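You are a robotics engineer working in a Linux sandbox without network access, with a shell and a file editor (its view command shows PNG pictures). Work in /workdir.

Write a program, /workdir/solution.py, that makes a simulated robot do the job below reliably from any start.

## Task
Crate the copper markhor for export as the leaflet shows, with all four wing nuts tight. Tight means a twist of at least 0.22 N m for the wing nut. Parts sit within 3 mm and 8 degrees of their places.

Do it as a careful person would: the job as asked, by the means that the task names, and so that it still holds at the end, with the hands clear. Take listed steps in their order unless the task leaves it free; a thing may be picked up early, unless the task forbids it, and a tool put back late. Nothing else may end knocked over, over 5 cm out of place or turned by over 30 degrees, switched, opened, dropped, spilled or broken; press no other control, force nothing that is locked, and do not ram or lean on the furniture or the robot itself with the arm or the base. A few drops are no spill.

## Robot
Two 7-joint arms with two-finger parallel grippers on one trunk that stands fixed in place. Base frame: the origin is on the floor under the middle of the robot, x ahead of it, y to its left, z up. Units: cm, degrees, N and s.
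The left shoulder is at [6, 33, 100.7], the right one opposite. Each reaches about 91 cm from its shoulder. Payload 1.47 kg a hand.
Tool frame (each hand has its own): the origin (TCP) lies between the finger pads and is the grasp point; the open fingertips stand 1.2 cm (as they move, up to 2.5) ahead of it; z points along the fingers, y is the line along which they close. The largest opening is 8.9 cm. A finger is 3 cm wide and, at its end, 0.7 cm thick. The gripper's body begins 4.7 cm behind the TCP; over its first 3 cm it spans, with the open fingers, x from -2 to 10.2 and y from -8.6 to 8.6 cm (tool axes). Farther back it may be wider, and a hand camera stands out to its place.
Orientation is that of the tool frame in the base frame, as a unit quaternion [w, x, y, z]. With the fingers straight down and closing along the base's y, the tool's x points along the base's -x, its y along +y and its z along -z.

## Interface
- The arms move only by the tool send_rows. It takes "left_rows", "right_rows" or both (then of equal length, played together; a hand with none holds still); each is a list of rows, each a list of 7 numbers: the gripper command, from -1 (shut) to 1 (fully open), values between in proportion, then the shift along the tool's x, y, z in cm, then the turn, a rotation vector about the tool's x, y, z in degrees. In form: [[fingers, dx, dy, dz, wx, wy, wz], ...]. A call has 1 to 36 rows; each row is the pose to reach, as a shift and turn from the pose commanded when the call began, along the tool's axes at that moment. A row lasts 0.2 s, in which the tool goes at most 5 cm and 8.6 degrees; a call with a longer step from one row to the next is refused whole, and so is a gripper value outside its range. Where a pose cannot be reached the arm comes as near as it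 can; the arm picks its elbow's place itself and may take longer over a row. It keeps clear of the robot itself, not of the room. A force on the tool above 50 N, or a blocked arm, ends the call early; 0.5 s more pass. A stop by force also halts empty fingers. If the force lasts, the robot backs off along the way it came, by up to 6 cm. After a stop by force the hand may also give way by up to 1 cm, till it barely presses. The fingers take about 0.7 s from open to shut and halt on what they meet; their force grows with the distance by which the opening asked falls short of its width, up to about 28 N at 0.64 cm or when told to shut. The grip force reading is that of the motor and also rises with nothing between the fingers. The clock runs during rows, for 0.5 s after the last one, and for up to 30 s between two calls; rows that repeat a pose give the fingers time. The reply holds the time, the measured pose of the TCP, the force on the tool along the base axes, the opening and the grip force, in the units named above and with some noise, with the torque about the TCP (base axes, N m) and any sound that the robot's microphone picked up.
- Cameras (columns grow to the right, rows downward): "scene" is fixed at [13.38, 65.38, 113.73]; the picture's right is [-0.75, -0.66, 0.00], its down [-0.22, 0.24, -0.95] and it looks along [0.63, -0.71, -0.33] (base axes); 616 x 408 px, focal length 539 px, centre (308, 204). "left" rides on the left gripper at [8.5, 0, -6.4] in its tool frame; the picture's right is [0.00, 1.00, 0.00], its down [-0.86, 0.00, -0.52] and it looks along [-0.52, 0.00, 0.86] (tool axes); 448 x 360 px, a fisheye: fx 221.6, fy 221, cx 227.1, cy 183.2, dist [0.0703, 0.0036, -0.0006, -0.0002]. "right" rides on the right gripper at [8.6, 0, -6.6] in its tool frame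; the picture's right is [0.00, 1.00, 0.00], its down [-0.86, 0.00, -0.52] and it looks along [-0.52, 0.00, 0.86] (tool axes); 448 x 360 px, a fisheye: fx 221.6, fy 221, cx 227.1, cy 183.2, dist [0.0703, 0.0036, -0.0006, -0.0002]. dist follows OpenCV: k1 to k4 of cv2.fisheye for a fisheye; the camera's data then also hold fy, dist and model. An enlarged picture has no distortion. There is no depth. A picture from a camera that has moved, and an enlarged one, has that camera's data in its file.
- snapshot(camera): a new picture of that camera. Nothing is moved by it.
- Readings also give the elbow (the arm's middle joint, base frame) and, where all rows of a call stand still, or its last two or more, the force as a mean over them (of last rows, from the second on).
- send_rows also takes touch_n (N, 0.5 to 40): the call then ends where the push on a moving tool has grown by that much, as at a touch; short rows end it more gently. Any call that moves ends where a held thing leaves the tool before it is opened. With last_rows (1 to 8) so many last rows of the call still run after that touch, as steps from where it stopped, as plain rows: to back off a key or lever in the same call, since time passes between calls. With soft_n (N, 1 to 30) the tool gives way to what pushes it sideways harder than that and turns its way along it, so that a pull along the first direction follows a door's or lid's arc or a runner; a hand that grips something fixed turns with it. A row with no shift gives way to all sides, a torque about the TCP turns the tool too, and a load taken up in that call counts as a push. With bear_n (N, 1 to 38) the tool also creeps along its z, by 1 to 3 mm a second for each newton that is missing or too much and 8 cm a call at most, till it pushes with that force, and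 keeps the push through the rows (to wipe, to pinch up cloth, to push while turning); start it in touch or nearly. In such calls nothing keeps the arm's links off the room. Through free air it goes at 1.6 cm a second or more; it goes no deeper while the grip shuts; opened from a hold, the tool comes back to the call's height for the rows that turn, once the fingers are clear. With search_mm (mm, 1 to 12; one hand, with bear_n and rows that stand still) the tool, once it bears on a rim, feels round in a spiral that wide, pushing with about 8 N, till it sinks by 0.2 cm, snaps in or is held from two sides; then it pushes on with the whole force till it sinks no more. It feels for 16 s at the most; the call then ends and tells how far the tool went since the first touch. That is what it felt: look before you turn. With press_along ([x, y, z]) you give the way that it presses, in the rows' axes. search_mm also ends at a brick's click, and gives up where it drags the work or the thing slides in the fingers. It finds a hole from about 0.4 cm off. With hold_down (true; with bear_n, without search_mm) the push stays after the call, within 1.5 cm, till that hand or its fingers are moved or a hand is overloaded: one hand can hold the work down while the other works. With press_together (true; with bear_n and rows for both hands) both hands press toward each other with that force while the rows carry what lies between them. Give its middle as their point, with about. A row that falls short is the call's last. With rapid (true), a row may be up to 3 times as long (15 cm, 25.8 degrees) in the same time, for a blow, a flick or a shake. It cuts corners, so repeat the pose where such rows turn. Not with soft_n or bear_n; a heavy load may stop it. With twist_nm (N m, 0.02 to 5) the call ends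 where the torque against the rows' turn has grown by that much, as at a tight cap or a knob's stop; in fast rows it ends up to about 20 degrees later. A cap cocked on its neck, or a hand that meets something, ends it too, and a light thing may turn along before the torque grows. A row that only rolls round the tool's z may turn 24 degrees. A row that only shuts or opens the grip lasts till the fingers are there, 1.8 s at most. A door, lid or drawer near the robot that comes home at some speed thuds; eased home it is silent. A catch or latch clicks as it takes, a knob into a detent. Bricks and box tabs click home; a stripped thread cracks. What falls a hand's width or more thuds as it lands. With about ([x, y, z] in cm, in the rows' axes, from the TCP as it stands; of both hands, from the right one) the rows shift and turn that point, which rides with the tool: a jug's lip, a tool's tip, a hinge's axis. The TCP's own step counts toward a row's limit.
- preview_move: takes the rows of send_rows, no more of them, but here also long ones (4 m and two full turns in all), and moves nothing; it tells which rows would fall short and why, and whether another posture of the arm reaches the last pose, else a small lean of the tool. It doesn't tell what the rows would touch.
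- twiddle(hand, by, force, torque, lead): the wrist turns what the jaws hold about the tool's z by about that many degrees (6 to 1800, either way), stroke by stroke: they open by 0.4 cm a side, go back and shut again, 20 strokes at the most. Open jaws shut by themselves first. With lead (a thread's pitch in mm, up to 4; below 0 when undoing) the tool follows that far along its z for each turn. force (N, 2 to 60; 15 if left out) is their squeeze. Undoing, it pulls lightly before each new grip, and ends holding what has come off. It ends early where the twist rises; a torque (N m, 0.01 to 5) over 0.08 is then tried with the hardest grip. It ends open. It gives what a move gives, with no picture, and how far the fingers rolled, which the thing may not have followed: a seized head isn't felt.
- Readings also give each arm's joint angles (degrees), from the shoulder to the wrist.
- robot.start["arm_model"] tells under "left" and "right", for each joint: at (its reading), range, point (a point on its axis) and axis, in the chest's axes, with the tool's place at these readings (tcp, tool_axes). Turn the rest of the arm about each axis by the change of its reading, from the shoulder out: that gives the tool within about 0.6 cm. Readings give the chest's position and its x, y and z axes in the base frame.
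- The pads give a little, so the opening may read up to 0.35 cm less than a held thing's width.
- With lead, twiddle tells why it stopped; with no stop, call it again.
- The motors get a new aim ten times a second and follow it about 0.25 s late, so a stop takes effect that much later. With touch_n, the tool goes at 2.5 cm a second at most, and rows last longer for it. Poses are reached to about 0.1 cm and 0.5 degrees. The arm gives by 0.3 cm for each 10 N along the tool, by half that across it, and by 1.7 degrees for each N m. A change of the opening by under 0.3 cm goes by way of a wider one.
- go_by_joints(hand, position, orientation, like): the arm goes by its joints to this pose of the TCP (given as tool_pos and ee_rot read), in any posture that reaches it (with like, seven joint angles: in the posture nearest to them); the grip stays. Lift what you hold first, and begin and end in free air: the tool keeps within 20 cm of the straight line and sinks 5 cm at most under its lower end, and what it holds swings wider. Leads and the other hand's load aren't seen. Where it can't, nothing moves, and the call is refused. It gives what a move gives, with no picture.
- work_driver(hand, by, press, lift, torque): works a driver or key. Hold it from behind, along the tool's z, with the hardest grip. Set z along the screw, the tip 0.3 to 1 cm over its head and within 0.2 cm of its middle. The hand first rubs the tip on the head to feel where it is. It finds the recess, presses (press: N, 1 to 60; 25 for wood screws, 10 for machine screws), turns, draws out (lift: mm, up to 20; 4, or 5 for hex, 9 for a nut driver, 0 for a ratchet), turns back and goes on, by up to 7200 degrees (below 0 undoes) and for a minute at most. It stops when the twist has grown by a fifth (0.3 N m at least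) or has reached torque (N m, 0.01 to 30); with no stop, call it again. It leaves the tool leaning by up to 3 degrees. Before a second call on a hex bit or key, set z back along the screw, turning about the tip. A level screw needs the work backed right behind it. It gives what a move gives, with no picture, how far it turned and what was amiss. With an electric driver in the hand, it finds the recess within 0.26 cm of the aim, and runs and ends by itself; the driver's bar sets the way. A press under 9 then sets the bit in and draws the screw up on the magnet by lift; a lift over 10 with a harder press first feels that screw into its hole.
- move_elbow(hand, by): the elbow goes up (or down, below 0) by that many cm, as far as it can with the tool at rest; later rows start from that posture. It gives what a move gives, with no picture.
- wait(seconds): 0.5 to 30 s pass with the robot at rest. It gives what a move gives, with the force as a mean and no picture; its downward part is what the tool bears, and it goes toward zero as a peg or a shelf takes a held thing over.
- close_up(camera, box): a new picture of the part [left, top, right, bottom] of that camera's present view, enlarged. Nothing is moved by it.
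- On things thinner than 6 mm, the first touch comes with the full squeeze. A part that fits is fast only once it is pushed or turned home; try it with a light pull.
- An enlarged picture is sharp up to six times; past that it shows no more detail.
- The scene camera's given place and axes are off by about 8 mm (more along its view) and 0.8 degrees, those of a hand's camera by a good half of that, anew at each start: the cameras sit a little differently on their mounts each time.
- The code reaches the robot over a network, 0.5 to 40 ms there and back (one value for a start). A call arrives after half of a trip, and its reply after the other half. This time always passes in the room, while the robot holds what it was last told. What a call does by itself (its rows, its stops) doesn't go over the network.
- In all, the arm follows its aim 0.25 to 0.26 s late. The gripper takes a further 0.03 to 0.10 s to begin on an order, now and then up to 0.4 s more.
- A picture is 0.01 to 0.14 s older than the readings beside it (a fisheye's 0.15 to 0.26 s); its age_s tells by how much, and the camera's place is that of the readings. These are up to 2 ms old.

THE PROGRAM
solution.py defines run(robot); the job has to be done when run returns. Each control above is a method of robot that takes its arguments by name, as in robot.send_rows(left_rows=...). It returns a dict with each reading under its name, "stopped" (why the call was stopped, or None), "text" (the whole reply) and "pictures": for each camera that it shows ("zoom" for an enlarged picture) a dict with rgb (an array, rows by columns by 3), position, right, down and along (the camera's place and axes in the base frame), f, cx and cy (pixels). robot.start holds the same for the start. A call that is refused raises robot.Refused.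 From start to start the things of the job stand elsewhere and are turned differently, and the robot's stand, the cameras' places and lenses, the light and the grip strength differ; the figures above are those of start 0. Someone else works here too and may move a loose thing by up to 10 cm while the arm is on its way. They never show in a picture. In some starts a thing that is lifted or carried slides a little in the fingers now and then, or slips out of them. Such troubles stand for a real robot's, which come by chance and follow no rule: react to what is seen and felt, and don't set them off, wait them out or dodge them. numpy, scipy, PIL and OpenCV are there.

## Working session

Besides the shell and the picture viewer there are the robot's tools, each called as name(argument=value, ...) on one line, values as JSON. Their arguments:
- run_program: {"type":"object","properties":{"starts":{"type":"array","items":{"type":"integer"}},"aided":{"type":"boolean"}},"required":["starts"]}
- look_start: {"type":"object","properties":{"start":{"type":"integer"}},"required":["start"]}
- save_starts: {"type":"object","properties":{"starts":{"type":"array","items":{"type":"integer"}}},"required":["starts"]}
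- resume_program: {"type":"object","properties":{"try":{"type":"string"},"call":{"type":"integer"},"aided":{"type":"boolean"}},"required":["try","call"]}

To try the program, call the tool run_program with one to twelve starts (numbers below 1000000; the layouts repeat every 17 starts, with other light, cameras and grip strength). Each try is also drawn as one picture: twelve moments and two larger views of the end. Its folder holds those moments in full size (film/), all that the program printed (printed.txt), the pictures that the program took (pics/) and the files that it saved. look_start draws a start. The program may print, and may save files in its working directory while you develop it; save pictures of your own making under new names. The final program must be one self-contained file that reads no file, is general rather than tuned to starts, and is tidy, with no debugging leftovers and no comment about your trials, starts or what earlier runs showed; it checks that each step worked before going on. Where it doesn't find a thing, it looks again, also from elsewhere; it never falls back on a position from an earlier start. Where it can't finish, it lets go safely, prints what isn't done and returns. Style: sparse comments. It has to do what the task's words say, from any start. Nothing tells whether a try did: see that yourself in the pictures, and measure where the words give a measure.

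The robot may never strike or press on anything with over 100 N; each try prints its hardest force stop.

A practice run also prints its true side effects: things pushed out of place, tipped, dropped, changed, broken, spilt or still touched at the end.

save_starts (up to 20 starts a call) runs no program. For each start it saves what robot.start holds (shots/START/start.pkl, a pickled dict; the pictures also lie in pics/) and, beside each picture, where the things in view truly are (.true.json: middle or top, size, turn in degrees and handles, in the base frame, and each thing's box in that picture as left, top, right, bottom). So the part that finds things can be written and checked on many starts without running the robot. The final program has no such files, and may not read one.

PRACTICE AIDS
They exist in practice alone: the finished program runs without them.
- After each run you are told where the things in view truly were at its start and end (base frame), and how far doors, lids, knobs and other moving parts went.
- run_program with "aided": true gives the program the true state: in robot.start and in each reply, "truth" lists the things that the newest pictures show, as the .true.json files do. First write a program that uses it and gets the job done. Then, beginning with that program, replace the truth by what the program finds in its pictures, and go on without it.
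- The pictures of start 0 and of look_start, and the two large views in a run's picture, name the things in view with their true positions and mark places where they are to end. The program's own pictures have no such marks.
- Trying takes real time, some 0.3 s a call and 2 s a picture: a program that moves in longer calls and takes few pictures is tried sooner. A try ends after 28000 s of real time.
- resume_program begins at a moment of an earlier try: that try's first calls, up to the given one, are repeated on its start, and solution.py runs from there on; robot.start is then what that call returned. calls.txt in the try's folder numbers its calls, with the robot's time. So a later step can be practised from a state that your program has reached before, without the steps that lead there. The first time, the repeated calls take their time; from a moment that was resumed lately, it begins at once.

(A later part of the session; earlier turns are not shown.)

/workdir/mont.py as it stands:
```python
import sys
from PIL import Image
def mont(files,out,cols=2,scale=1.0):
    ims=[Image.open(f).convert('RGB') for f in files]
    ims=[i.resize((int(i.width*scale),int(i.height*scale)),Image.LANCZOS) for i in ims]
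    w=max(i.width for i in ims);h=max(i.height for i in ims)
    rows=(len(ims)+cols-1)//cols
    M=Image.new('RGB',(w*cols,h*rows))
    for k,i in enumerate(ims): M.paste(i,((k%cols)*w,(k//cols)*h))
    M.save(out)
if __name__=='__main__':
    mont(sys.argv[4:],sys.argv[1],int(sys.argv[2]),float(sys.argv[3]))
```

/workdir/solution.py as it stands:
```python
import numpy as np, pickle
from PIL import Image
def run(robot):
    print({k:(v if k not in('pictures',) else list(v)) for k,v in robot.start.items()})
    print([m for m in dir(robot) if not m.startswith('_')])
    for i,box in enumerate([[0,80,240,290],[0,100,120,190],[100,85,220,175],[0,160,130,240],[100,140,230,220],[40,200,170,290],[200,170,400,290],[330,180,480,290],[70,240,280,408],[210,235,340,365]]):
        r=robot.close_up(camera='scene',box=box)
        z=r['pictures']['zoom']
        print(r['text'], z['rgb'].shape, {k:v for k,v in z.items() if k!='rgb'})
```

View /workdir/runs/001_start0/film.png

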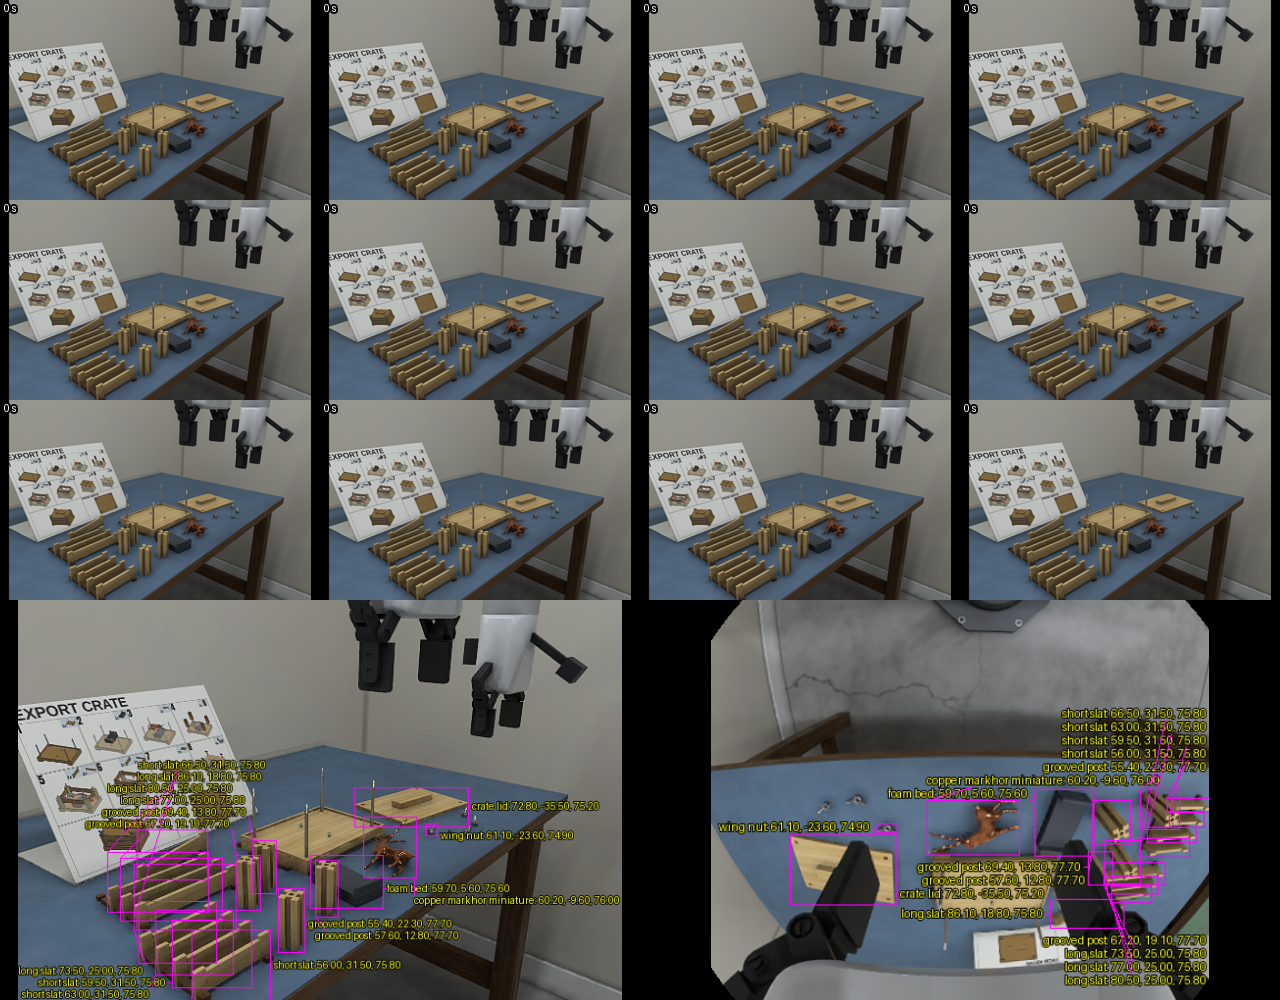

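```bash
cd /workdir; cat > dev0.py <<'EOF'
import time, pickle
import numpy as np, cv2
from scipy.spatial.transform import Rotation as Rot
def rv(v): return Rot.from_rotvec(np.radians(v)).as_matrix()
def tool(az, tilt=0.0, side=0.0):
    """tool x toward azimuth az; fingers tilted toward that azimuth by tilt"""
    return rv([0,0,az]) @ rv([0,-tilt,0]) @ np.diag([1.,-1,-1]) @ rv([side,0,0])
class Bot:
    def __init__(s, robot):
        s.r=robot; s.last=robot.start; s.grip={'left':1.,'right':1.}; s.log=[]
    def pose(s,h):
        q=s.last[h+'_ee_rot']
        return np.array(s.last[h+'_tool_pos']), Rot.from_quat([*q[1:],q[0]]).as_matrix()
    def call(s,name,**k):
        t=time.time()
        r=getattr(s.r,name)(**k)
        if 'left_tool_pos' in r: s.last=r
        s.dt=time.time()-t
        return r
    def rows(s,h,p,R,step=3.5,turn=8.,via=None):
        p0,R0=s.pose(h)
        d=R0.T@(np.array(p)-p0); w=np.degrees(Rot.from_matrix(R0.T@R).as_rotvec())
        n=int(max(1,np.ceil(np.linalg.norm(d)/step),np.ceil(np.linalg.norm(w)/turn)))
        return [[s.grip[h],*(d*i/n),*(w*i/n)] for i in range(1,n+1)]
    def move(s,h,p,R,step=3.5,turn=8.,**k):
        rows=s.rows(h,p,R,step,turn)
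        r=s.call('send_rows',**{h+'_rows':[list(map(float,x)) for x in rows]},**k)
        p1,R1=s.pose(h)
        print('move',h,np.round(p,2),'err',(p1-p).round(2),np.degrees(Rot.from_matrix(R1@R.T).as_rotvec()).round(1),'stop',r['stopped'],'F',r[h+'_contact_force'],'q',r[h+'_joint angles'],'t',r['clock'],'real %.1f'%s.dt,list(r['pictures']))
        return r
    def fingers(s,h,g):
        s.grip[h]=g
        return s.call('send_rows',**{h+'_rows':[[g,0,0,0,0,0,0]]})
    def pic(s,cam,box=None,tag=''):
        r=s.call('snapshot',camera=cam) if box is None else s.call('close_up',camera=cam,box=box)
        P=list(r['pictures'].values())[0]
        s.log.append(dict(P,cam=cam,box=box,tag=tag,pose={h:s.pose(h) for h in ('left','right')},truth=r.get('truth'),width={h:s.last[h+'_gripper_width'] for h in ('left','right')}))
        print('pic',len(s.log)-1,cam,box,tag,P['rgb'].shape,'f',P['f'],'real %.1f'%s.dt)
        return r
    def save(s): pickle.dump(s.log,open('log.pkl','wb'))
EOF
cat dev0.py > solution.py; cat >> solution.py <<'EOF'
def run(robot):
    import os; print(os.getcwd())
    b=Bot(robot)
    r=b.move('right',[48,-25,104],tool(90)); print(r['text']); print(r.keys())
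    b.move('right',[50,-25,104],tool(20))
    b.move('left',[48,25,106],tool(-90))
    b.move('left',[48,35,106],tool(-20))
    for p,R in [([74.5,-2.5,90],tool(20)),([71,-2.5,85],tool(20)),([80.8,-11.8,88],tool(16,0)),([80.8,-11.8,88],tool(16,10)),([80.8,-11.8,88],tool(16,14)),([80.8,-11.8,88],tool(16,18)),([80.8,-2.5,81],tool(90,30,-12)),([80.8,-2.5,81],tool(90,30,12))]:
        r=b.call('preview_move',right_rows=[list(map(float,x)) for x in b.rows('right',p,R,100,400)]); print(p,R[:,2].round(2),r['text'],'real',b.dt)
    b.move('right',[70,-4,95],tool(10,28))
    r=b.pic('right'); print(r['text'],[t['name'] for t in r['truth']])
    r=b.pic('right',[112,90,336,270]); print(r['text'],r.get('truth'))
    b.pic('scene')
    b.move('right',[78,-8,95],tool(10,60))
    b.pic('right')
    b.move('right',[80,-2,97],tool(10,75))
    b.pic('right')
    b.pic('scene')
    b.save()
EOF
```

```text
(no output)
```

run_program(starts=[0], aided=true)

```text
start 0: the program ran to its end; ended at 17 s after 21 calls; force stops 0; side effects: none; picture: runs/004_start0/film.png
truly, at the start (base frame, cm): foam bed middle [59.7, 5.6, 75.6], turned -99.0 degrees; copper markhor miniature middle [60.2, -9.6, 76.0], turned 9.0 degrees; grooved post middle [55.4, 22.3, 77.7], turned -68.0 degrees; grooved post middle [67.2, 19.1, 77.7], turned -64.0 degrees; grooved post middle [69.4, 13.8, 77.7], turned -74.0 degrees; grooved post middle [57.6, 12.8, 77.7], turned -64.0 degrees; long slat middle [73.5, 25.0, 75.8], turned -90.0 degrees; long slat middle [77.0, 25.0, 75.8], turned -90.0 degrees; long slat middle [80.5, 25.0, 75.8], turned -90.0 degrees; long slat middle [86.1, 18.8, 75.8], turned -73.0 degrees; short slat middle [56.0, 31.5, 75.8], turned -90.0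 degrees; short slat middle [59.5, 31.5, 75.8], turned -90.0 degrees; short slat middle [63.0, 31.5, 75.8], turned -90.0 degrees; short slat middle [66.5, 31.5, 75.8], turned -90.0 degrees; crate lid middle [72.8, -35.5, 75.2], turned -99.0 degrees; wing nut middle [61.1, -23.6, 74.9], turned -92.0 degrees
truly, at the end (base frame, cm): foam bed middle [59.7, 5.6, 75.6], turned -99.0 degrees; copper markhor miniature middle [60.2, -9.6, 76.0], turned 9.0 degrees; grooved post middle [55.4, 22.3, 77.7], turned -68.0 degrees; grooved post middle [67.2, 19.1, 77.7], turned -64.0 degrees; grooved post middle [69.4, 13.8, 77.7], turned -74.0 degrees; grooved post middle [57.6, 12.8, 77.7], turned -64.0 degrees; long slat middle [73.5, 25.0, 75.8], turned -90.0 degrees; long slat middle [77.0, 25.0, 75.8], turned -90.0 degrees; long slat middle [80.5, 25.0, 75.8], turned -90.0 degrees; long slat middle [86.1, 18.8, 75.8], turned -73.0 degrees; short slat middle [56.0, 31.5, 75.8], turned -90.0 degrees; short slat middle [59.5, 31.5, 75.8], turned -90.0 degrees; short slat middle [63.0, 31.5, 75.8], turned -90.0 degrees; short slat middle [66.5, 31.5, 75.8], turned -90.0 degrees; crate lid middle [72.8, -35.5, 75.2], turned -99.0 degrees; wing nut middle [61.1, -23.6, 74.9], turned -92.0 degrees
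hor miniature', 'centre': [60.2, -9.6, 76.0], 'size': [8.6, 5.9, 14.9], 'yaw': 9.0, 'tilt': 83, 'foot_top_z': [72.1, 79.8]}, {'name': 'grooved post', 'centre': [55.4, 22.3, 77.7], 'size': [2.6, 2.6, 7.4], 'yaw': -68.0, 'tilt': 0, 'foot_top_z': [74.0, 81.4]}, {'name': 'grooved post', 'centre': [67.2, 19.1, 77.7], 'size': [2.6, 2.6, 7.4], 'yaw': -64.0, 'tilt': 0, 'foot_top_z': [74.0, 81.4]}, {'name': 'grooved post', 'centre': [69.4, 13.8, 77.7], 'size': [2.6, 2.6, 7.4], 'yaw': -74.0, 'tilt': 0, 'foot_top_z': [74.0, 81.4]}, {'name': 'grooved post', 'centre': [57.6, 12.8, 77.7], 'size': [2.6, 2.6, 7.4], 'yaw': -64.0, 'tilt': 0, 'foot_top_z': [74.0, 81.4]}, {'name': 'long slat', 'centre': [73.5, 25.0, 75.8], 'size': [17.3, 0.6, 3.7], 'yaw': -90.0, 'tilt': 0, 'foot_top_z': [74.0, 77.7]}, {'name': 'long slat', 'centre': [77.0, 25.0, 75.8], 'size': [17.3, 0.6, 3.7], 'yaw': -90.0, 'tilt': 0, 'foot_top_z': [74.0, 77.7]}, {'name': 'long slat', 'centre': [80.5, 25.0, 75.8], 'size': [17.3, 0.6, 3.7], 'yaw': -90.0, 'tilt': 0, 'foot_top_z': [74.0, 77.7]}, {'name': 'long slat', 'centre': [86.1, 18.8, 75.8], 'size': [17.3, 0.6, 3.7], 'yaw': -73.0, 'tilt': 0, 'foot_top_z': [74.0, 77.7]}, {'name': 'short slat', 'centre': [56.0, 31.5, 75.8], 'size': [11.3, 0.6, 3.7], 'yaw': -90.0, 'tilt': 0, 'foot_top_z': [74.0, 77.7]}, {'name': 'short slat', 'centre': [59.5, 31.5, 75.8], 'size': [11.3, 0.6, 3.7], 'yaw': -90.0, 'tilt': 0, 'foot_top_z': [74.0, 77.7]}, {'name': 'short slat', 'centre': [63.0, 31.5, 75.8], 'size': [11.3, 0.6, 3.7], 'yaw': -90.0, 'tilt': 0, 'foot_top_z': [74.0, 77.7]}, {'name': 'short slat', 'centre': [66.5, 31.5, 75.8], 'size': [11.3, 0.6, 3.7], 'yaw': -90.0, 'tilt': 0, 'foot_top_z': [74.0, 77.7]}, {'name': 'crate lid', 'centre': [72.8, -35.5, 75.2], 'size': [21.4, 15.4, 2.4],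 'yaw': -99.0, 'tilt': 0, 'foot_top_z': [74.0, 76.4]}, {'name': 'wing nut', 'centre': [61.1, -23.6, 74.9], 'size': [3.4, 1.4, 1.8], 'yaw': -92.0, 'tilt': 0, 'foot_top_z': [74.0, 75.8]}]
pic 2 scene None  (408, 616, 3) f 539.4 real 0.6
move right [78 -8 95] err [-0.2   0.1   0.03] [-0.2  0.2  0.4] stop None F [0.5, 0.3, -0.8] q [44.4, 41.9, -36.2, 97.5, -27.8, -15.1, 49.8] t 15.7 real 0.8 []
pic 3 right None  (360, 448, 3) f 221.6 real 1.0
move right [80 -2 97] err [ 0.04 -0.1   0.07] [-0.  -0.1 -0.2] stop None F [0.4, -0.4, -0.7] q [59.4, 62.5, -56.9, 88.8, -4.3, -24.7, 53.4] t 16.8 real 0.5 []
pic 4 right None  (360, 448, 3) f 221.6 real 0.7
pic 5 scene None  (408, 616, 3) f 539.4 real 0.5
```

```bash
cd /workdir; d=$(ls -d runs/* | tail -1); echo $d; ls $d $d/pics; cut -c1-700 $d/printed.txt
```

```text
runs/004_start0
runs/004_start0:
calls.txt
film
film.png
log.pkl
pics
printed.txt
solution.py

runs/004_start0/pics:
000_left.json
000_left.png
000_right.json
000_right.png
000_scene.json
000_scene.png
016_right.json
016_right.png
017_zoom.json
017_zoom.png
018_scene.json
018_scene.png
020_right.json
020_right.png
022_right.json
022_right.png
023_scene.json
023_scene.png
/workdir/runs/004_start0
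move right [ 48 -25 104] err [ 0.04 -0.09  0.  ] [-0.1  0.1 -0.2] stop None F [0.2, 0.2, -0.1] q [16.1, -9.9, -5.0, 115.5, -1.0, 74.5, -78.4] t 3.2 real 1.5 []
clock: 3.2
left_tool_pos: [40.38, 22.64, 109.52]
left_ee_rot: [0.0, 0.0, 1.0, 0.0]
left_contact_force: [0.3, -0.7, -0.6]
left_wrist_torque: [0.04, 0.02, 0.0]
left_gripper_width: 8.88
left_gripper_force: 0.1
left_joint angles: [60.6, -28.6, -32.8, 117.8, -15.0, 87.0, -148.1]
left_elbow: [3.39, 43.19, 128.48]
right_tool_pos: [48.04, -25.09, 104.0]
right_ee_rot: [0.0, 0.708, 0.706, -0.001]
right_contact_force: [0.2, 0.2, -0.1]
right_wrist_torque: [-0.04, 0.03, 0.02]
right_gripper_width: 8.88
right_gripper_force: 0.0
right_joint angles: [16.1, -9.9, -5.0, 115.5, -1.0, 74.5, -78.4]
right_elbow: [6.24, -33.73, 130.86]
right joints allow a turn about the tool's z of: [260.0, -100.0]
chest position: [-0.0, 0.01, 100.7]
chest axes: [[1.0, -0.0001, -0.0001], [0.0001, 1.0, 0.0], [0.0001, 0.0, 1.0]]
dict_keys(['stopped', 'text', 'clock', 'left_tool_pos', 'left_ee_rot', 'left_contact_force', 'left_wrist_torque', 'left_gripper_width', 'left_gripper_force', 'left_joint angles', 'left_elbow', 'right_tool_pos', 'right_ee_rot', 'right_contact_force', 'right_wrist_torque', 'right_gripper_width', 'right_gripper_force', 'right_joint angles', 'right_elbow', "right joints allow a turn about the tool's z of", 'chest position', 'chest axes', 'truth', 'pictures'])
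move right [ 50 -25 104] err [-0.03  0.13 -0.01] [0.1 0.  0.1] stop None F [0.9, 0.3, 0.5] q [11.5, -6.3, -1.0, 111.8, 0.0, 74.4, -9.7] t 5.6 real 1.1 []
move left [ 48  25 106] err [0.09 0.   0.08] [-0.   0.3  0.2] stop None F [-0.4, 0.2, 0.8] q [43.6, -11.3, -29.7, 111.8, -5.6, 78.4, -74.3] t 8.5 real 1.2 []
move left [ 48  35 106] err [-0.13 -0.02 -0.2 ] [-0.2 -0.2 -0.1] stop None F [0.2, -0.6, -0.1] q [32.8, -14.2, -31.5, 114.5, -7.4, 77.5, -16.4] t 10.8 real 0.9 []
[74.5, -2.5, 90] [ 0.  0. -1.] right hand would fall short: row 1 (row 1: the arm is stretched; short by 5.0 cm and 0.0 degrees; no clear posture reaches the last pose from here; it does with the tool turned by [27.0, -13.0, 0.0] degrees about the base axes) real 0.3943908214569092
[71, -2.5, 85] [ 0.  0. -1.] every row is in reach real 0.14174985885620117
[80.8, -11.8, 88] [ 0.  0. -1.] right hand would fall short: row 1 (row 1: the arm is stretched; short by 7.7 cm and 1.0 degrees; no clear posture reaches the last pose from here; it does with the tool turned by [8.0, -29.0, 0.0] degrees about the base axes) real 0.2616407871246338
[80.8, -11.8, 88] [ 0.17  0.05 -0.98] right hand would fall short: row 1 (row 1: the arm is stretched; short by 2.5 cm and 1.0 degrees; no clear posture reaches the last pose from here; it does with the tool turned by [26.0, -15.0, 4.0] degrees about the base axes) real 0.2751650810241699
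[80.8, -11.8, 88] [ 0.23  0.07 -0.97] every row is in reach real 0.3429863452911377
[80.8, -11.8, 88] [ 0.3   0.09 -0.95] every row is in reach real 0.1684703826904297
[80.8, -2.5, 81] [ 0.21  0.49 -0.85] every row is in reach real 0.13947653770446777
[80.8, -2.5, 81] [-0.21  0.49 -0.85] right hand would fall short: row 1 (row 1: the arm is stretched; short by 10.1 cm and 18.0 degrees; no clear posture reaches the last pose from here) real 0.41760969161987305
move right [70 -4 95] err [ 0.04 -0.01 -0.03] [0.1 0.  0.1] stop None F [-0.4, 0.1, 0.3] q [24.7, 29.0, 1.2, 90.7, -14.0, 33.9, 25.4] t 14.0 real 1.2 []
pic 0 right None  (360, 448, 3) f 221.6 real 0.9
taken ['foam bed', 'copper markhor miniature', 'grooved post', 'grooved post', 'grooved post', 'grooved post', 'long slat', 'long slat', 'long slat', 'long slat', 'short slat', 'short slat', 'short slat', 'short slat', 'crate lid', 'wing nut']
pic 1 right [112, 90, 336, 270]  (448, 448, 3) f 392.3 real 0.8
1.77 times; it has an f, cx and cy of its own [{'name': 'foam bed', 'centre': [59.7, 5.6, 75.6], 'size': [5.6, 10.8, 3.3], 'yaw': -99.0, 'tilt': 0, 'foot_top_z': [74.0, 77.3]}, {'name': 'copper markhor miniature', 'centre': [60.2, -9.6, 76.0], 'size': [8.6, 5.9, 14.9], 'yaw': 9.0, 'tilt': 83, 'foot_top_z': [72.1, 79.8]}, {'name': 'grooved post', 'centre': [55.4, 22.3, 77.7], 'size': [2.6, 2.6, 7.4], 'yaw': -68.0, 'tilt': 0, 'foot_top_z': [74.0, 81.4]}, {'name': 'grooved post', 'centre': [67.2, 19.1, 77.7], 'size': [2.6, 2.6, 7.4], 'yaw': -64.0, 'tilt': 0, 'foot_top_z': [74.0, 81.4]}, {'name': 'grooved post', 'centre': [69.4, 13.8, 77.7], 'size': [2.6, 2.6, 7.4], 'yaw': -74.0, 'tilt': 0, 'foo
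pic 2 scene None  (408, 616, 3) f 539.4 real 0.6
move right [78 -8 95] err [-0.2   0.1   0.03] [-0.2  0.2  0.4] stop None F [0.5, 0.3, -0.8] q [44.4, 41.9, -36.2, 97.5, -27.8, -15.1, 49.8] t 15.7 real 0.8 []
pic 3 right None  (360, 448, 3) f 221.6 real 1.0
move right [80 -2 97] err [ 0.04 -0.1   0.07] [-0.  -0.1 -0.2] stop None F [0.4, -0.4, -0.7] q [59.4, 62.5, -56.9, 88.8, -4.3, -24.7, 53.4] t 16.8 real 0.5 []
pic 4 right None  (360, 448, 3) f 221.6 real 0.7
pic 5 scene None  (408, 616, 3) f 539.4 real 0.5
```

```bash
cd /workdir; P=runs/004_start0/pics; python3 mont.py tmp/a.png 3 1.1 $P/016_right.png $P/017_zoom.png $P/018_scene.png $P/020_right.png $P/022_right.png $P/023_scene.png; cat $P/016_right.json $P/017_zoom.json; cat runs/004_start0/calls.txt | cut -c1-200
```

```text
{"position": [74.48, -3.26, 104.86], "right": [0.1745, -0.9846, -0.0034], "down": [-0.983, -0.1745, 0.0565], "along": [-0.0561, -0.0065, -0.9984], "f": 221.6, "cx": 227.1, "cy": 183.2, "fy": 221.0, "dist": [0.0703, 0.0036, -0.0006, -0.0002], "model": "fisheye", "age_s": 0.211}{"position": [74.48, -3.26, 104.86], "right": [0.1745, -0.9846, -0.0034], "down": [-0.983, -0.1745, 0.0565], "along": [-0.0561, -0.0065, -0.9984], "f": 392.3, "cx": 230.9, "cy": 230.8, "age_s": 0.197}1 3.2 s send_rows
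2 5.6 s send_rows
3 8.5 s send_rows
4 10.8 s send_rows
5 10.8 s preview_move
6 10.8 s preview_move
7 10.9 s preview_move
8 10.9 s preview_move
9 10.9 s preview_move
10 10.9 s preview_move
11 10.9 s preview_move
12 10.9 s preview_move
13 14.0 s send_rows
14 14.0 s snapshot
15 14.0 s close_up
16 14.1 s snapshot
17 15.7 s send_rows
18 15.7 s snapshot
19 16.8 s send_rows
20 16.8 s snapshot
21 16.9 s snapshot
```

View /workdir/tmp/a.png

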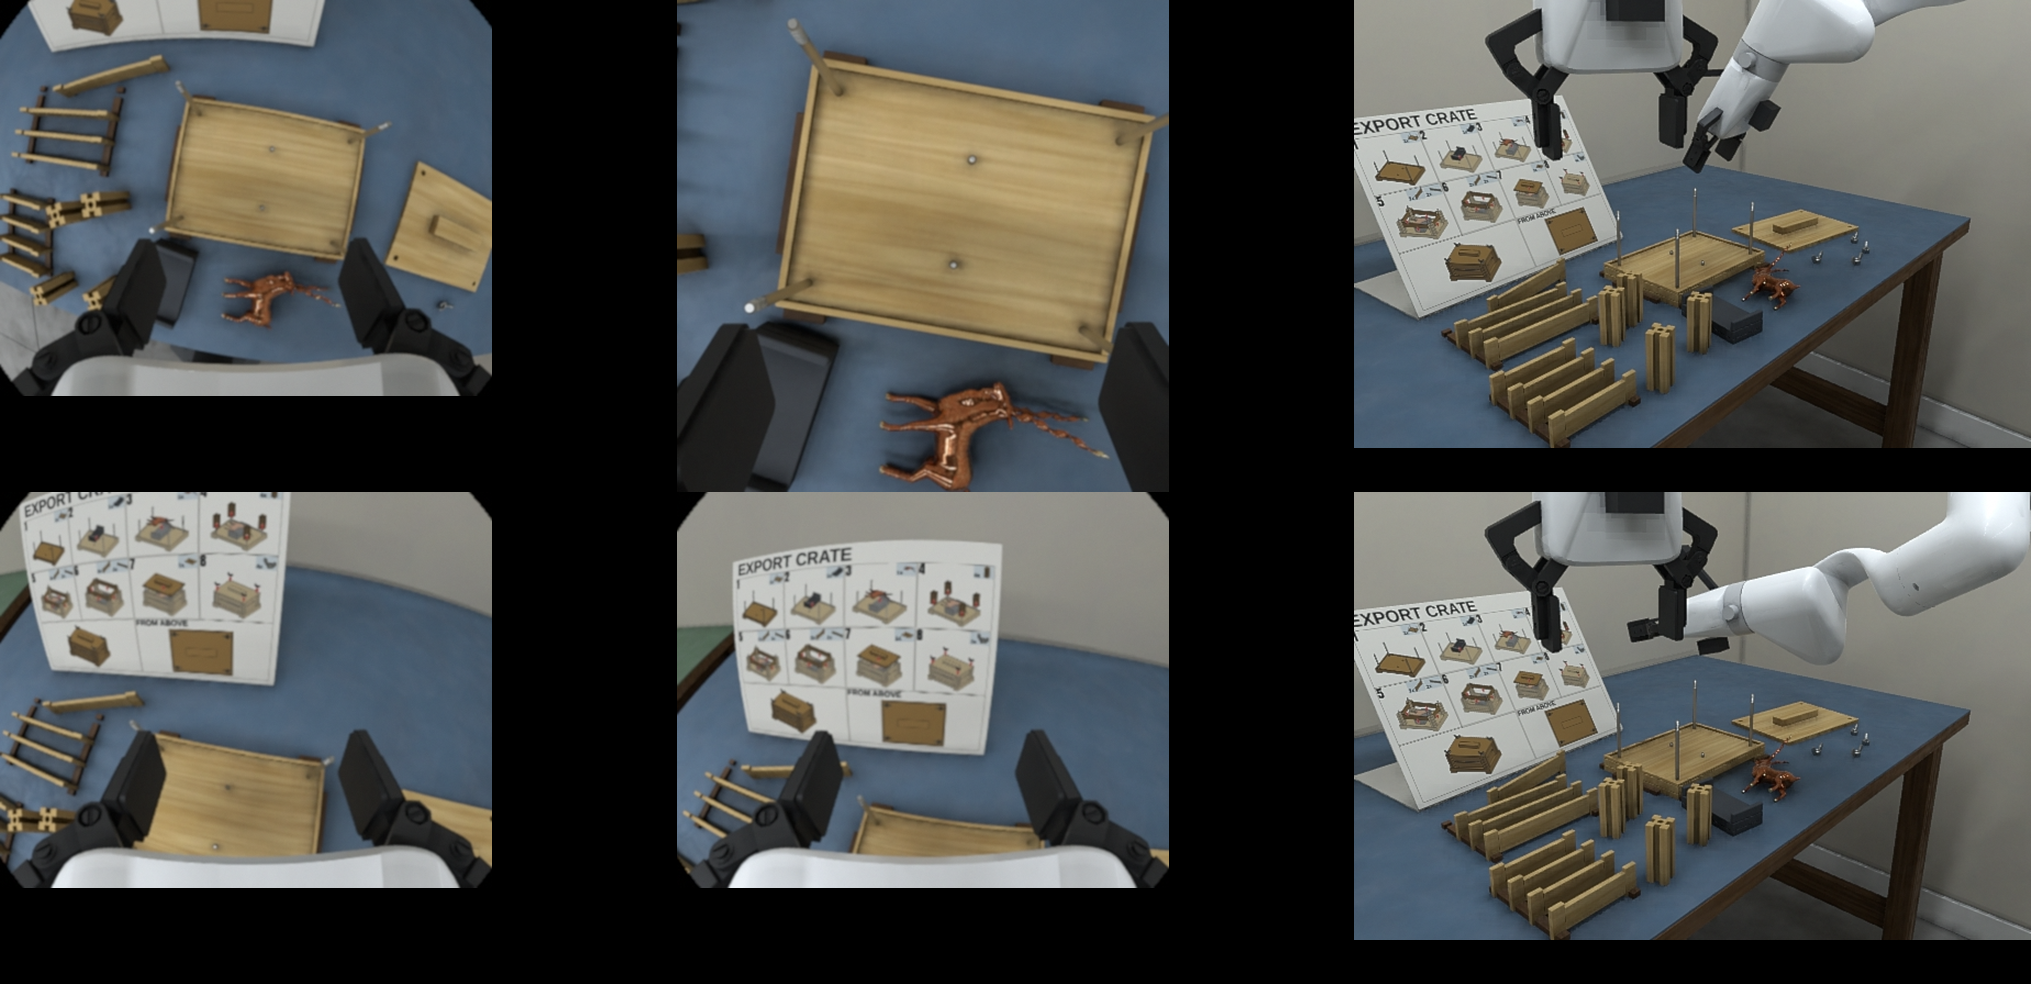

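```bash
cd /workdir; cat >> dev0.py <<'EOF'
def project(P,X):
    X=np.atleast_2d(X)-P['position']
    x,y,z=X@P['right'],X@P['down'],X@P['along']
    if P.get('model')=='fisheye':
        r=np.hypot(x,y)+1e-12; t=np.arctan2(r,z); k=P['dist']
        td=t*(1+k[0]*t**2+k[1]*t**4+k[2]*t**6+k[3]*t**8)
        return np.c_[P['cx']+P['f']*td*x/r,P['cy']+P['fy']*td*y/r]
    return np.c_[P['cx']+P['f']*x/z,P['cy']+P['f']*y/z]
def box(u,v,w): return [int(u-w/2),int(v-w/2),int(u+w/2),int(v+w/2)]
EOF
cat dev0.py > solution.py; cat >> solution.py <<'EOF'
def run(robot):
    b=Bot(robot)
    b.move('right',[48,-25,104],tool(90))
    b.move('right',[50,-25,104],tool(20))
    b.move('left',[48,25,106],tool(-90))
    b.move('left',[55,30,106],tool(-10,30))
    b.move('left',[86,20,98],tool(-5,80))
    b.pic('left'); b.pic('scene')
    for v in (150,215):
        for u in (140,200,260,320):
            b.pic('left',box(u,v,74))
    b.move('left',[55,30,106],tool(-10,30))
    b.move('left',[45,40,106],tool(-10,10))
    b.move('right',[70,-4,95],tool(10,28))
    b.move('right',[66,-2.5,92],tool(0,0))
    b.pic('scene'); b.pic('scene',[280,60,480,200])
    b.fingers('right',-1)
    b.pic('scene',[280,60,480,200])
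    b.pic('right')
    b.save()
EOF
```

```text
(no output)
```

run_program(starts=[2])

```text
start 2: the program ran to its end; ended at 25 s after 24 calls; force stops 0; side effects: none; picture: runs/005_start2/film.png
truly, at the start (base frame, cm): foam bed middle [57.6, 9.3, 75.6], turned -81.0 degrees; copper markhor miniature middle [57.7, -10.9, 76.0], turned 6.0 degrees; grooved post middle [55.4, 21.6, 77.7], turned -116.0 degrees; grooved post middle [71.6, 10.8, 77.7], turned -86.0 degrees; grooved post middle [69.8, 16.3, 77.7], turned -67.0 degrees; grooved post middle [63.6, 19.0, 77.7], turned -121.0 degrees; long slat middle [73.5, 25.0, 75.8], turned -90.0 degrees; long slat middle [77.0, 25.0, 75.8], turned -90.0 degrees; long slat middle [80.5, 25.0, 75.8], turned -90.0 degrees; long slat middle [84.0, 25.0, 75.8], turned -90.0 degrees; short slat middle [56.0, 31.5, 75.8], turned -90.0 degrees; short slat middle [59.5, 31.5, 75.8], turned -90.0 degrees; short slat middle [63.0, 31.5, 75.8], turned -90.0 degrees; short slat middle [66.5, 31.5, 75.8], turned -90.0 degrees; crate lid middle [77.3, -30.7, 75.2], turned -71.0 degrees; wing nut middle [59.8, -22.5, 74.9], turned -85.0 degrees
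truly, at the end (base frame, cm): foam bed middle [57.6, 9.3, 75.6], turned -81.0 degrees; copper markhor miniature middle [57.7, -10.9, 76.0], turned 6.0 degrees; grooved post middle [55.4, 21.6, 77.7], turned -116.0 degrees; grooved post middle [71.6, 10.8, 77.7], turned -86.0 degrees; grooved post middle [69.8, 16.3, 77.7], turned -67.0 degrees; grooved post middle [63.6, 19.0, 77.7], turned -121.0 degrees; long slat middle [73.5, 25.0, 75.8], turned -90.0 degrees; long slat middle [77.0, 25.0, 75.8], turned -90.0 degrees; long slat middle [80.5, 25.0, 75.8], turned -90.0 degrees; long slat middle [84.0, 25.0, 75.8], turned -90.0 degrees; short slat middle [56.0, 31.5, 75.8], turned -90.0 degrees; short slat middle [59.5, 31.5, 75.8], turned -90.0 degrees; short slat middle [63.0, 31.5, 75.8], turned -90.0 degrees; short slat middle [66.5, 31.5, 75.8], turned -90.0 degrees; crate lid middle [77.3, -30.7, 75.2], turned -71.0 degrees; wing nut middle [59.8, -22.5, 74.9], turned -85.0 degrees
move right [ 48 -25 104] err [-0.01 -0.1  -0.08] [ 0.3  0.2 -0.2] stop None F [-0.4, 0.3, 0.4] q [64.3, -15.5, -47.8, 115.4, -11.5, 75.6, -69.5] t 3.0 real 0.9 []
move right [ 50 -25 104] err [0.06 0.19 0.08] [-0.2  0.1  0.1] stop None F [0.1, -0.2, -0.2] q [53.8, -8.0, -40.4, 111.3, -5.6, 75.0, -5.0] t 5.4 real 0.9 []
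move left [ 48  25 106] err [-0.05 -0.06 -0.03] [-0.2 -0.1  0.1] stop None F [0.1, 0.1, 0.7] q [23.9, -10.5, -11.9, 112.8, -2.0, 77.4, -77.2] t 8.4 real 1.3 []
move left [ 55  30 106] err [ 0.01 -0.01  0.09] [-0.   0.1  0. ] stop None F [-0.2, -0.5, -0.4] q [9.4, -18.4, -6.5, 131.7, 2.7, 37.0, -9.0] t 11.1 real 0.9 []
move left [86 20 98] err [-0.04 -0.31 -0.23] [ 0.4  0.1 -0.2] stop None F [0.5, -0.4, -0.5] q [7.6, 53.2, 9.0, 83.2, 14.7, -37.7, -17.9] t 13.8 real 1.2 []
pic 0 left None  (360, 448, 3) f 221.6 real 0.9
pic 1 scene None  (408, 616, 3) f 474.2 real 0.5
pic 2 left [103, 113, 177, 187]  (448, 448, 3) f 1121.1 real 0.5
pic 3 left [163, 113, 237, 187]  (448, 448, 3) f 1274.4 real 0.5
pic 4 left [223, 113, 297, 187]  (448, 448, 3) f 1268.5 real 0.5
pic 5 left [283, 113, 357, 187]  (448, 448, 3) f 1098.3 real 0.6
pic 6 left [103, 178, 177, 252]  (448, 448, 3) f 1122.7 real 0.5
pic 7 left [163, 178, 237, 252]  (448, 448, 3) f 1276.5 real 0.5
pic 8 left [223, 178, 297, 252]  (448, 448, 3) f 1270.4 real 0.6
pic 9 left [283, 178, 357, 252]  (448, 448, 3) f 1099.8 real 0.5
move left [ 55  30 106] err [-0.11  0.46 -0.04] [-0.1 -0.1  0.1] stop None F [-0.3, 0.7, -0.2] q [12.9, -19.0, -10.3, 132.3, 0.8, 36.4, -8.0] t 16.9 real 1.1 []
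move left [ 45  40 106] err [ 0.04 -0.08  0.01] [-0.2 -0.4  0.1] stop None F [-0.2, 0.8, 0.2] q [7.4, -25.1, -16.1, 127.6, -3.9, 66.7, -16.5] t 18.2 real 0.9 []
move right [70 -4 95] err [-0.2  -0.15  0.16] [-0.1 -0.2  0. ] stop None F [-0.2, 0.0, -0.9] q [54.4, 33.1, -35.1, 91.4, 17.3, 34.1, 6.2] t 21.4 real 1.3 []
move right [66.  -2.5 92. ] err [ 0.15  0.08 -0.15] [0.  0.2 0. ] stop None F [0.7, -0.2, -0.2] q [41.9, 49.5, -29.1, 56.5, 22.2, 78.8, 17.5] t 23.6 real 0.9 []
pic 10 scene None  (408, 616, 3) f 474.2 real 0.8
pic 11 scene [280, 60, 480, 200]  (408, 616, 3) f 1382.0 real 0.5
pic 12 scene [280, 60, 480, 200]  (408, 616, 3) f 1382.0 real 0.6
pic 13 right None  (360, 448, 3) f 221.6 real 0.8
```

```bash
cd /workdir; d=$(ls -d runs/* | tail -1); cut -c1-300 $d/printed.txt; python3 mont.py tmp/a.png 4 1 $(ls $d/pics/*.png | tail -n +4 | head -10)
```

```text
move right [ 48 -25 104] err [-0.01 -0.1  -0.08] [ 0.3  0.2 -0.2] stop None F [-0.4, 0.3, 0.4] q [64.3, -15.5, -47.8, 115.4, -11.5, 75.6, -69.5] t 3.0 real 0.9 []
move right [ 50 -25 104] err [0.06 0.19 0.08] [-0.2  0.1  0.1] stop None F [0.1, -0.2, -0.2] q [53.8, -8.0, -40.4, 111.3, -5.6, 75.0, -5.0] t 5.4 real 0.9 []
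move left [ 48  25 106] err [-0.05 -0.06 -0.03] [-0.2 -0.1  0.1] stop None F [0.1, 0.1, 0.7] q [23.9, -10.5, -11.9, 112.8, -2.0, 77.4, -77.2] t 8.4 real 1.3 []
move left [ 55  30 106] err [ 0.01 -0.01  0.09] [-0.   0.1  0. ] stop None F [-0.2, -0.5, -0.4] q [9.4, -18.4, -6.5, 131.7, 2.7, 37.0, -9.0] t 11.1 real 0.9 []
move left [86 20 98] err [-0.04 -0.31 -0.23] [ 0.4  0.1 -0.2] stop None F [0.5, -0.4, -0.5] q [7.6, 53.2, 9.0, 83.2, 14.7, -37.7, -17.9] t 13.8 real 1.2 []
pic 0 left None  (360, 448, 3) f 221.6 real 0.9
pic 1 scene None  (408, 616, 3) f 474.2 real 0.5
pic 2 left [103, 113, 177, 187]  (448, 448, 3) f 1121.1 real 0.5
pic 3 left [163, 113, 237, 187]  (448, 448, 3) f 1274.4 real 0.5
pic 4 left [223, 113, 297, 187]  (448, 448, 3) f 1268.5 real 0.5
pic 5 left [283, 113, 357, 187]  (448, 448, 3) f 1098.3 real 0.6
pic 6 left [103, 178, 177, 252]  (448, 448, 3) f 1122.7 real 0.5
pic 7 left [163, 178, 237, 252]  (448, 448, 3) f 1276.5 real 0.5
pic 8 left [223, 178, 297, 252]  (448, 448, 3) f 1270.4 real 0.6
pic 9 left [283, 178, 357, 252]  (448, 448, 3) f 1099.8 real 0.5
move left [ 55  30 106] err [-0.11  0.46 -0.04] [-0.1 -0.1  0.1] stop None F [-0.3, 0.7, -0.2] q [12.9, -19.0, -10.3, 132.3, 0.8, 36.4, -8.0] t 16.9 real 1.1 []
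move left [ 45  40 106] err [ 0.04 -0.08  0.01] [-0.2 -0.4  0.1] stop None F [-0.2, 0.8, 0.2] q [7.4, -25.1, -16.1, 127.6, -3.9, 66.7, -16.5] t 18.2 real 0.9 []
move right [70 -4 95] err [-0.2  -0.15  0.16] [-0.1 -0.2  0. ] stop None F [-0.2, 0.0, -0.9] q [54.4, 33.1, -35.1, 91.4, 17.3, 34.1, 6.2] t 21.4 real 1.3 []
move right [66.  -2.5 92. ] err [ 0.15  0.08 -0.15] [0.  0.2 0. ] stop None F [0.7, -0.2, -0.2] q [41.9, 49.5, -29.1, 56.5, 22.2, 78.8, 17.5] t 23.6 real 0.9 []
pic 10 scene None  (408, 616, 3) f 474.2 real 0.8
pic 11 scene [280, 60, 480, 200]  (408, 616, 3) f 1382.0 real 0.5
pic 12 scene [280, 60, 480, 200]  (408, 616, 3) f 1382.0 real 0.6
pic 13 right None  (360, 448, 3) f 221.6 real 0.8
```

View /workdir/tmp/a.png

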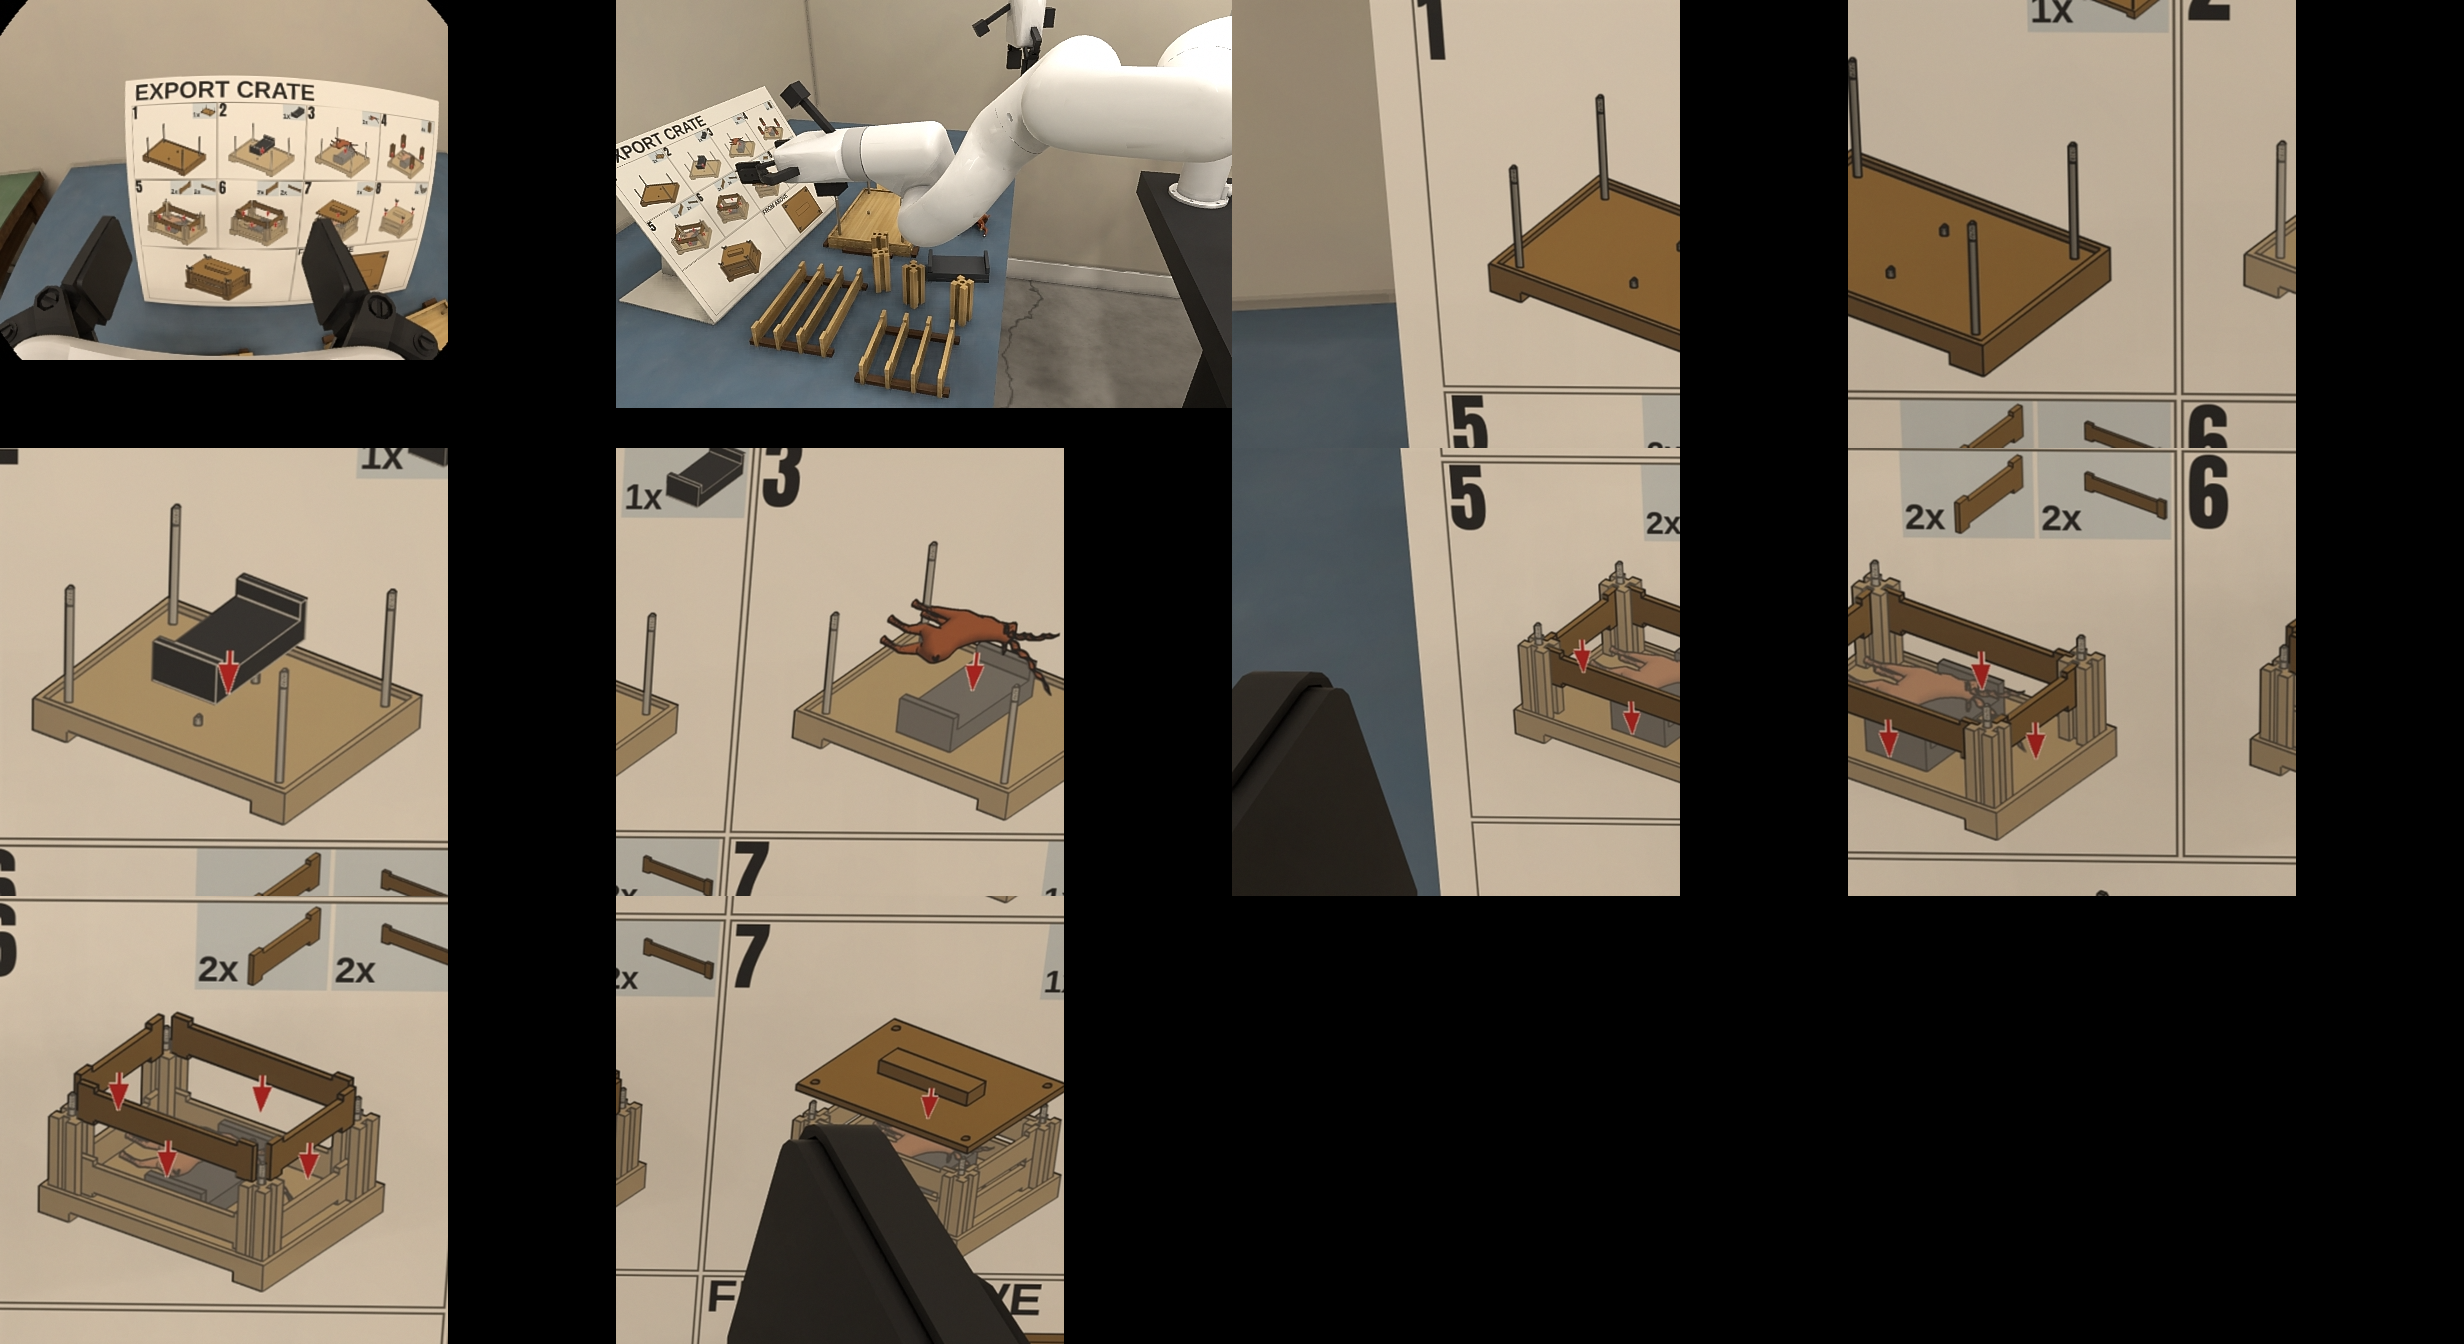

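```bash
cd /workdir; d=$(ls -d runs/* | tail -1); python3 mont.py tmp/a.png 2 1 $(ls $d/pics/*.png | tail -4)
```

```text
(no output)
```

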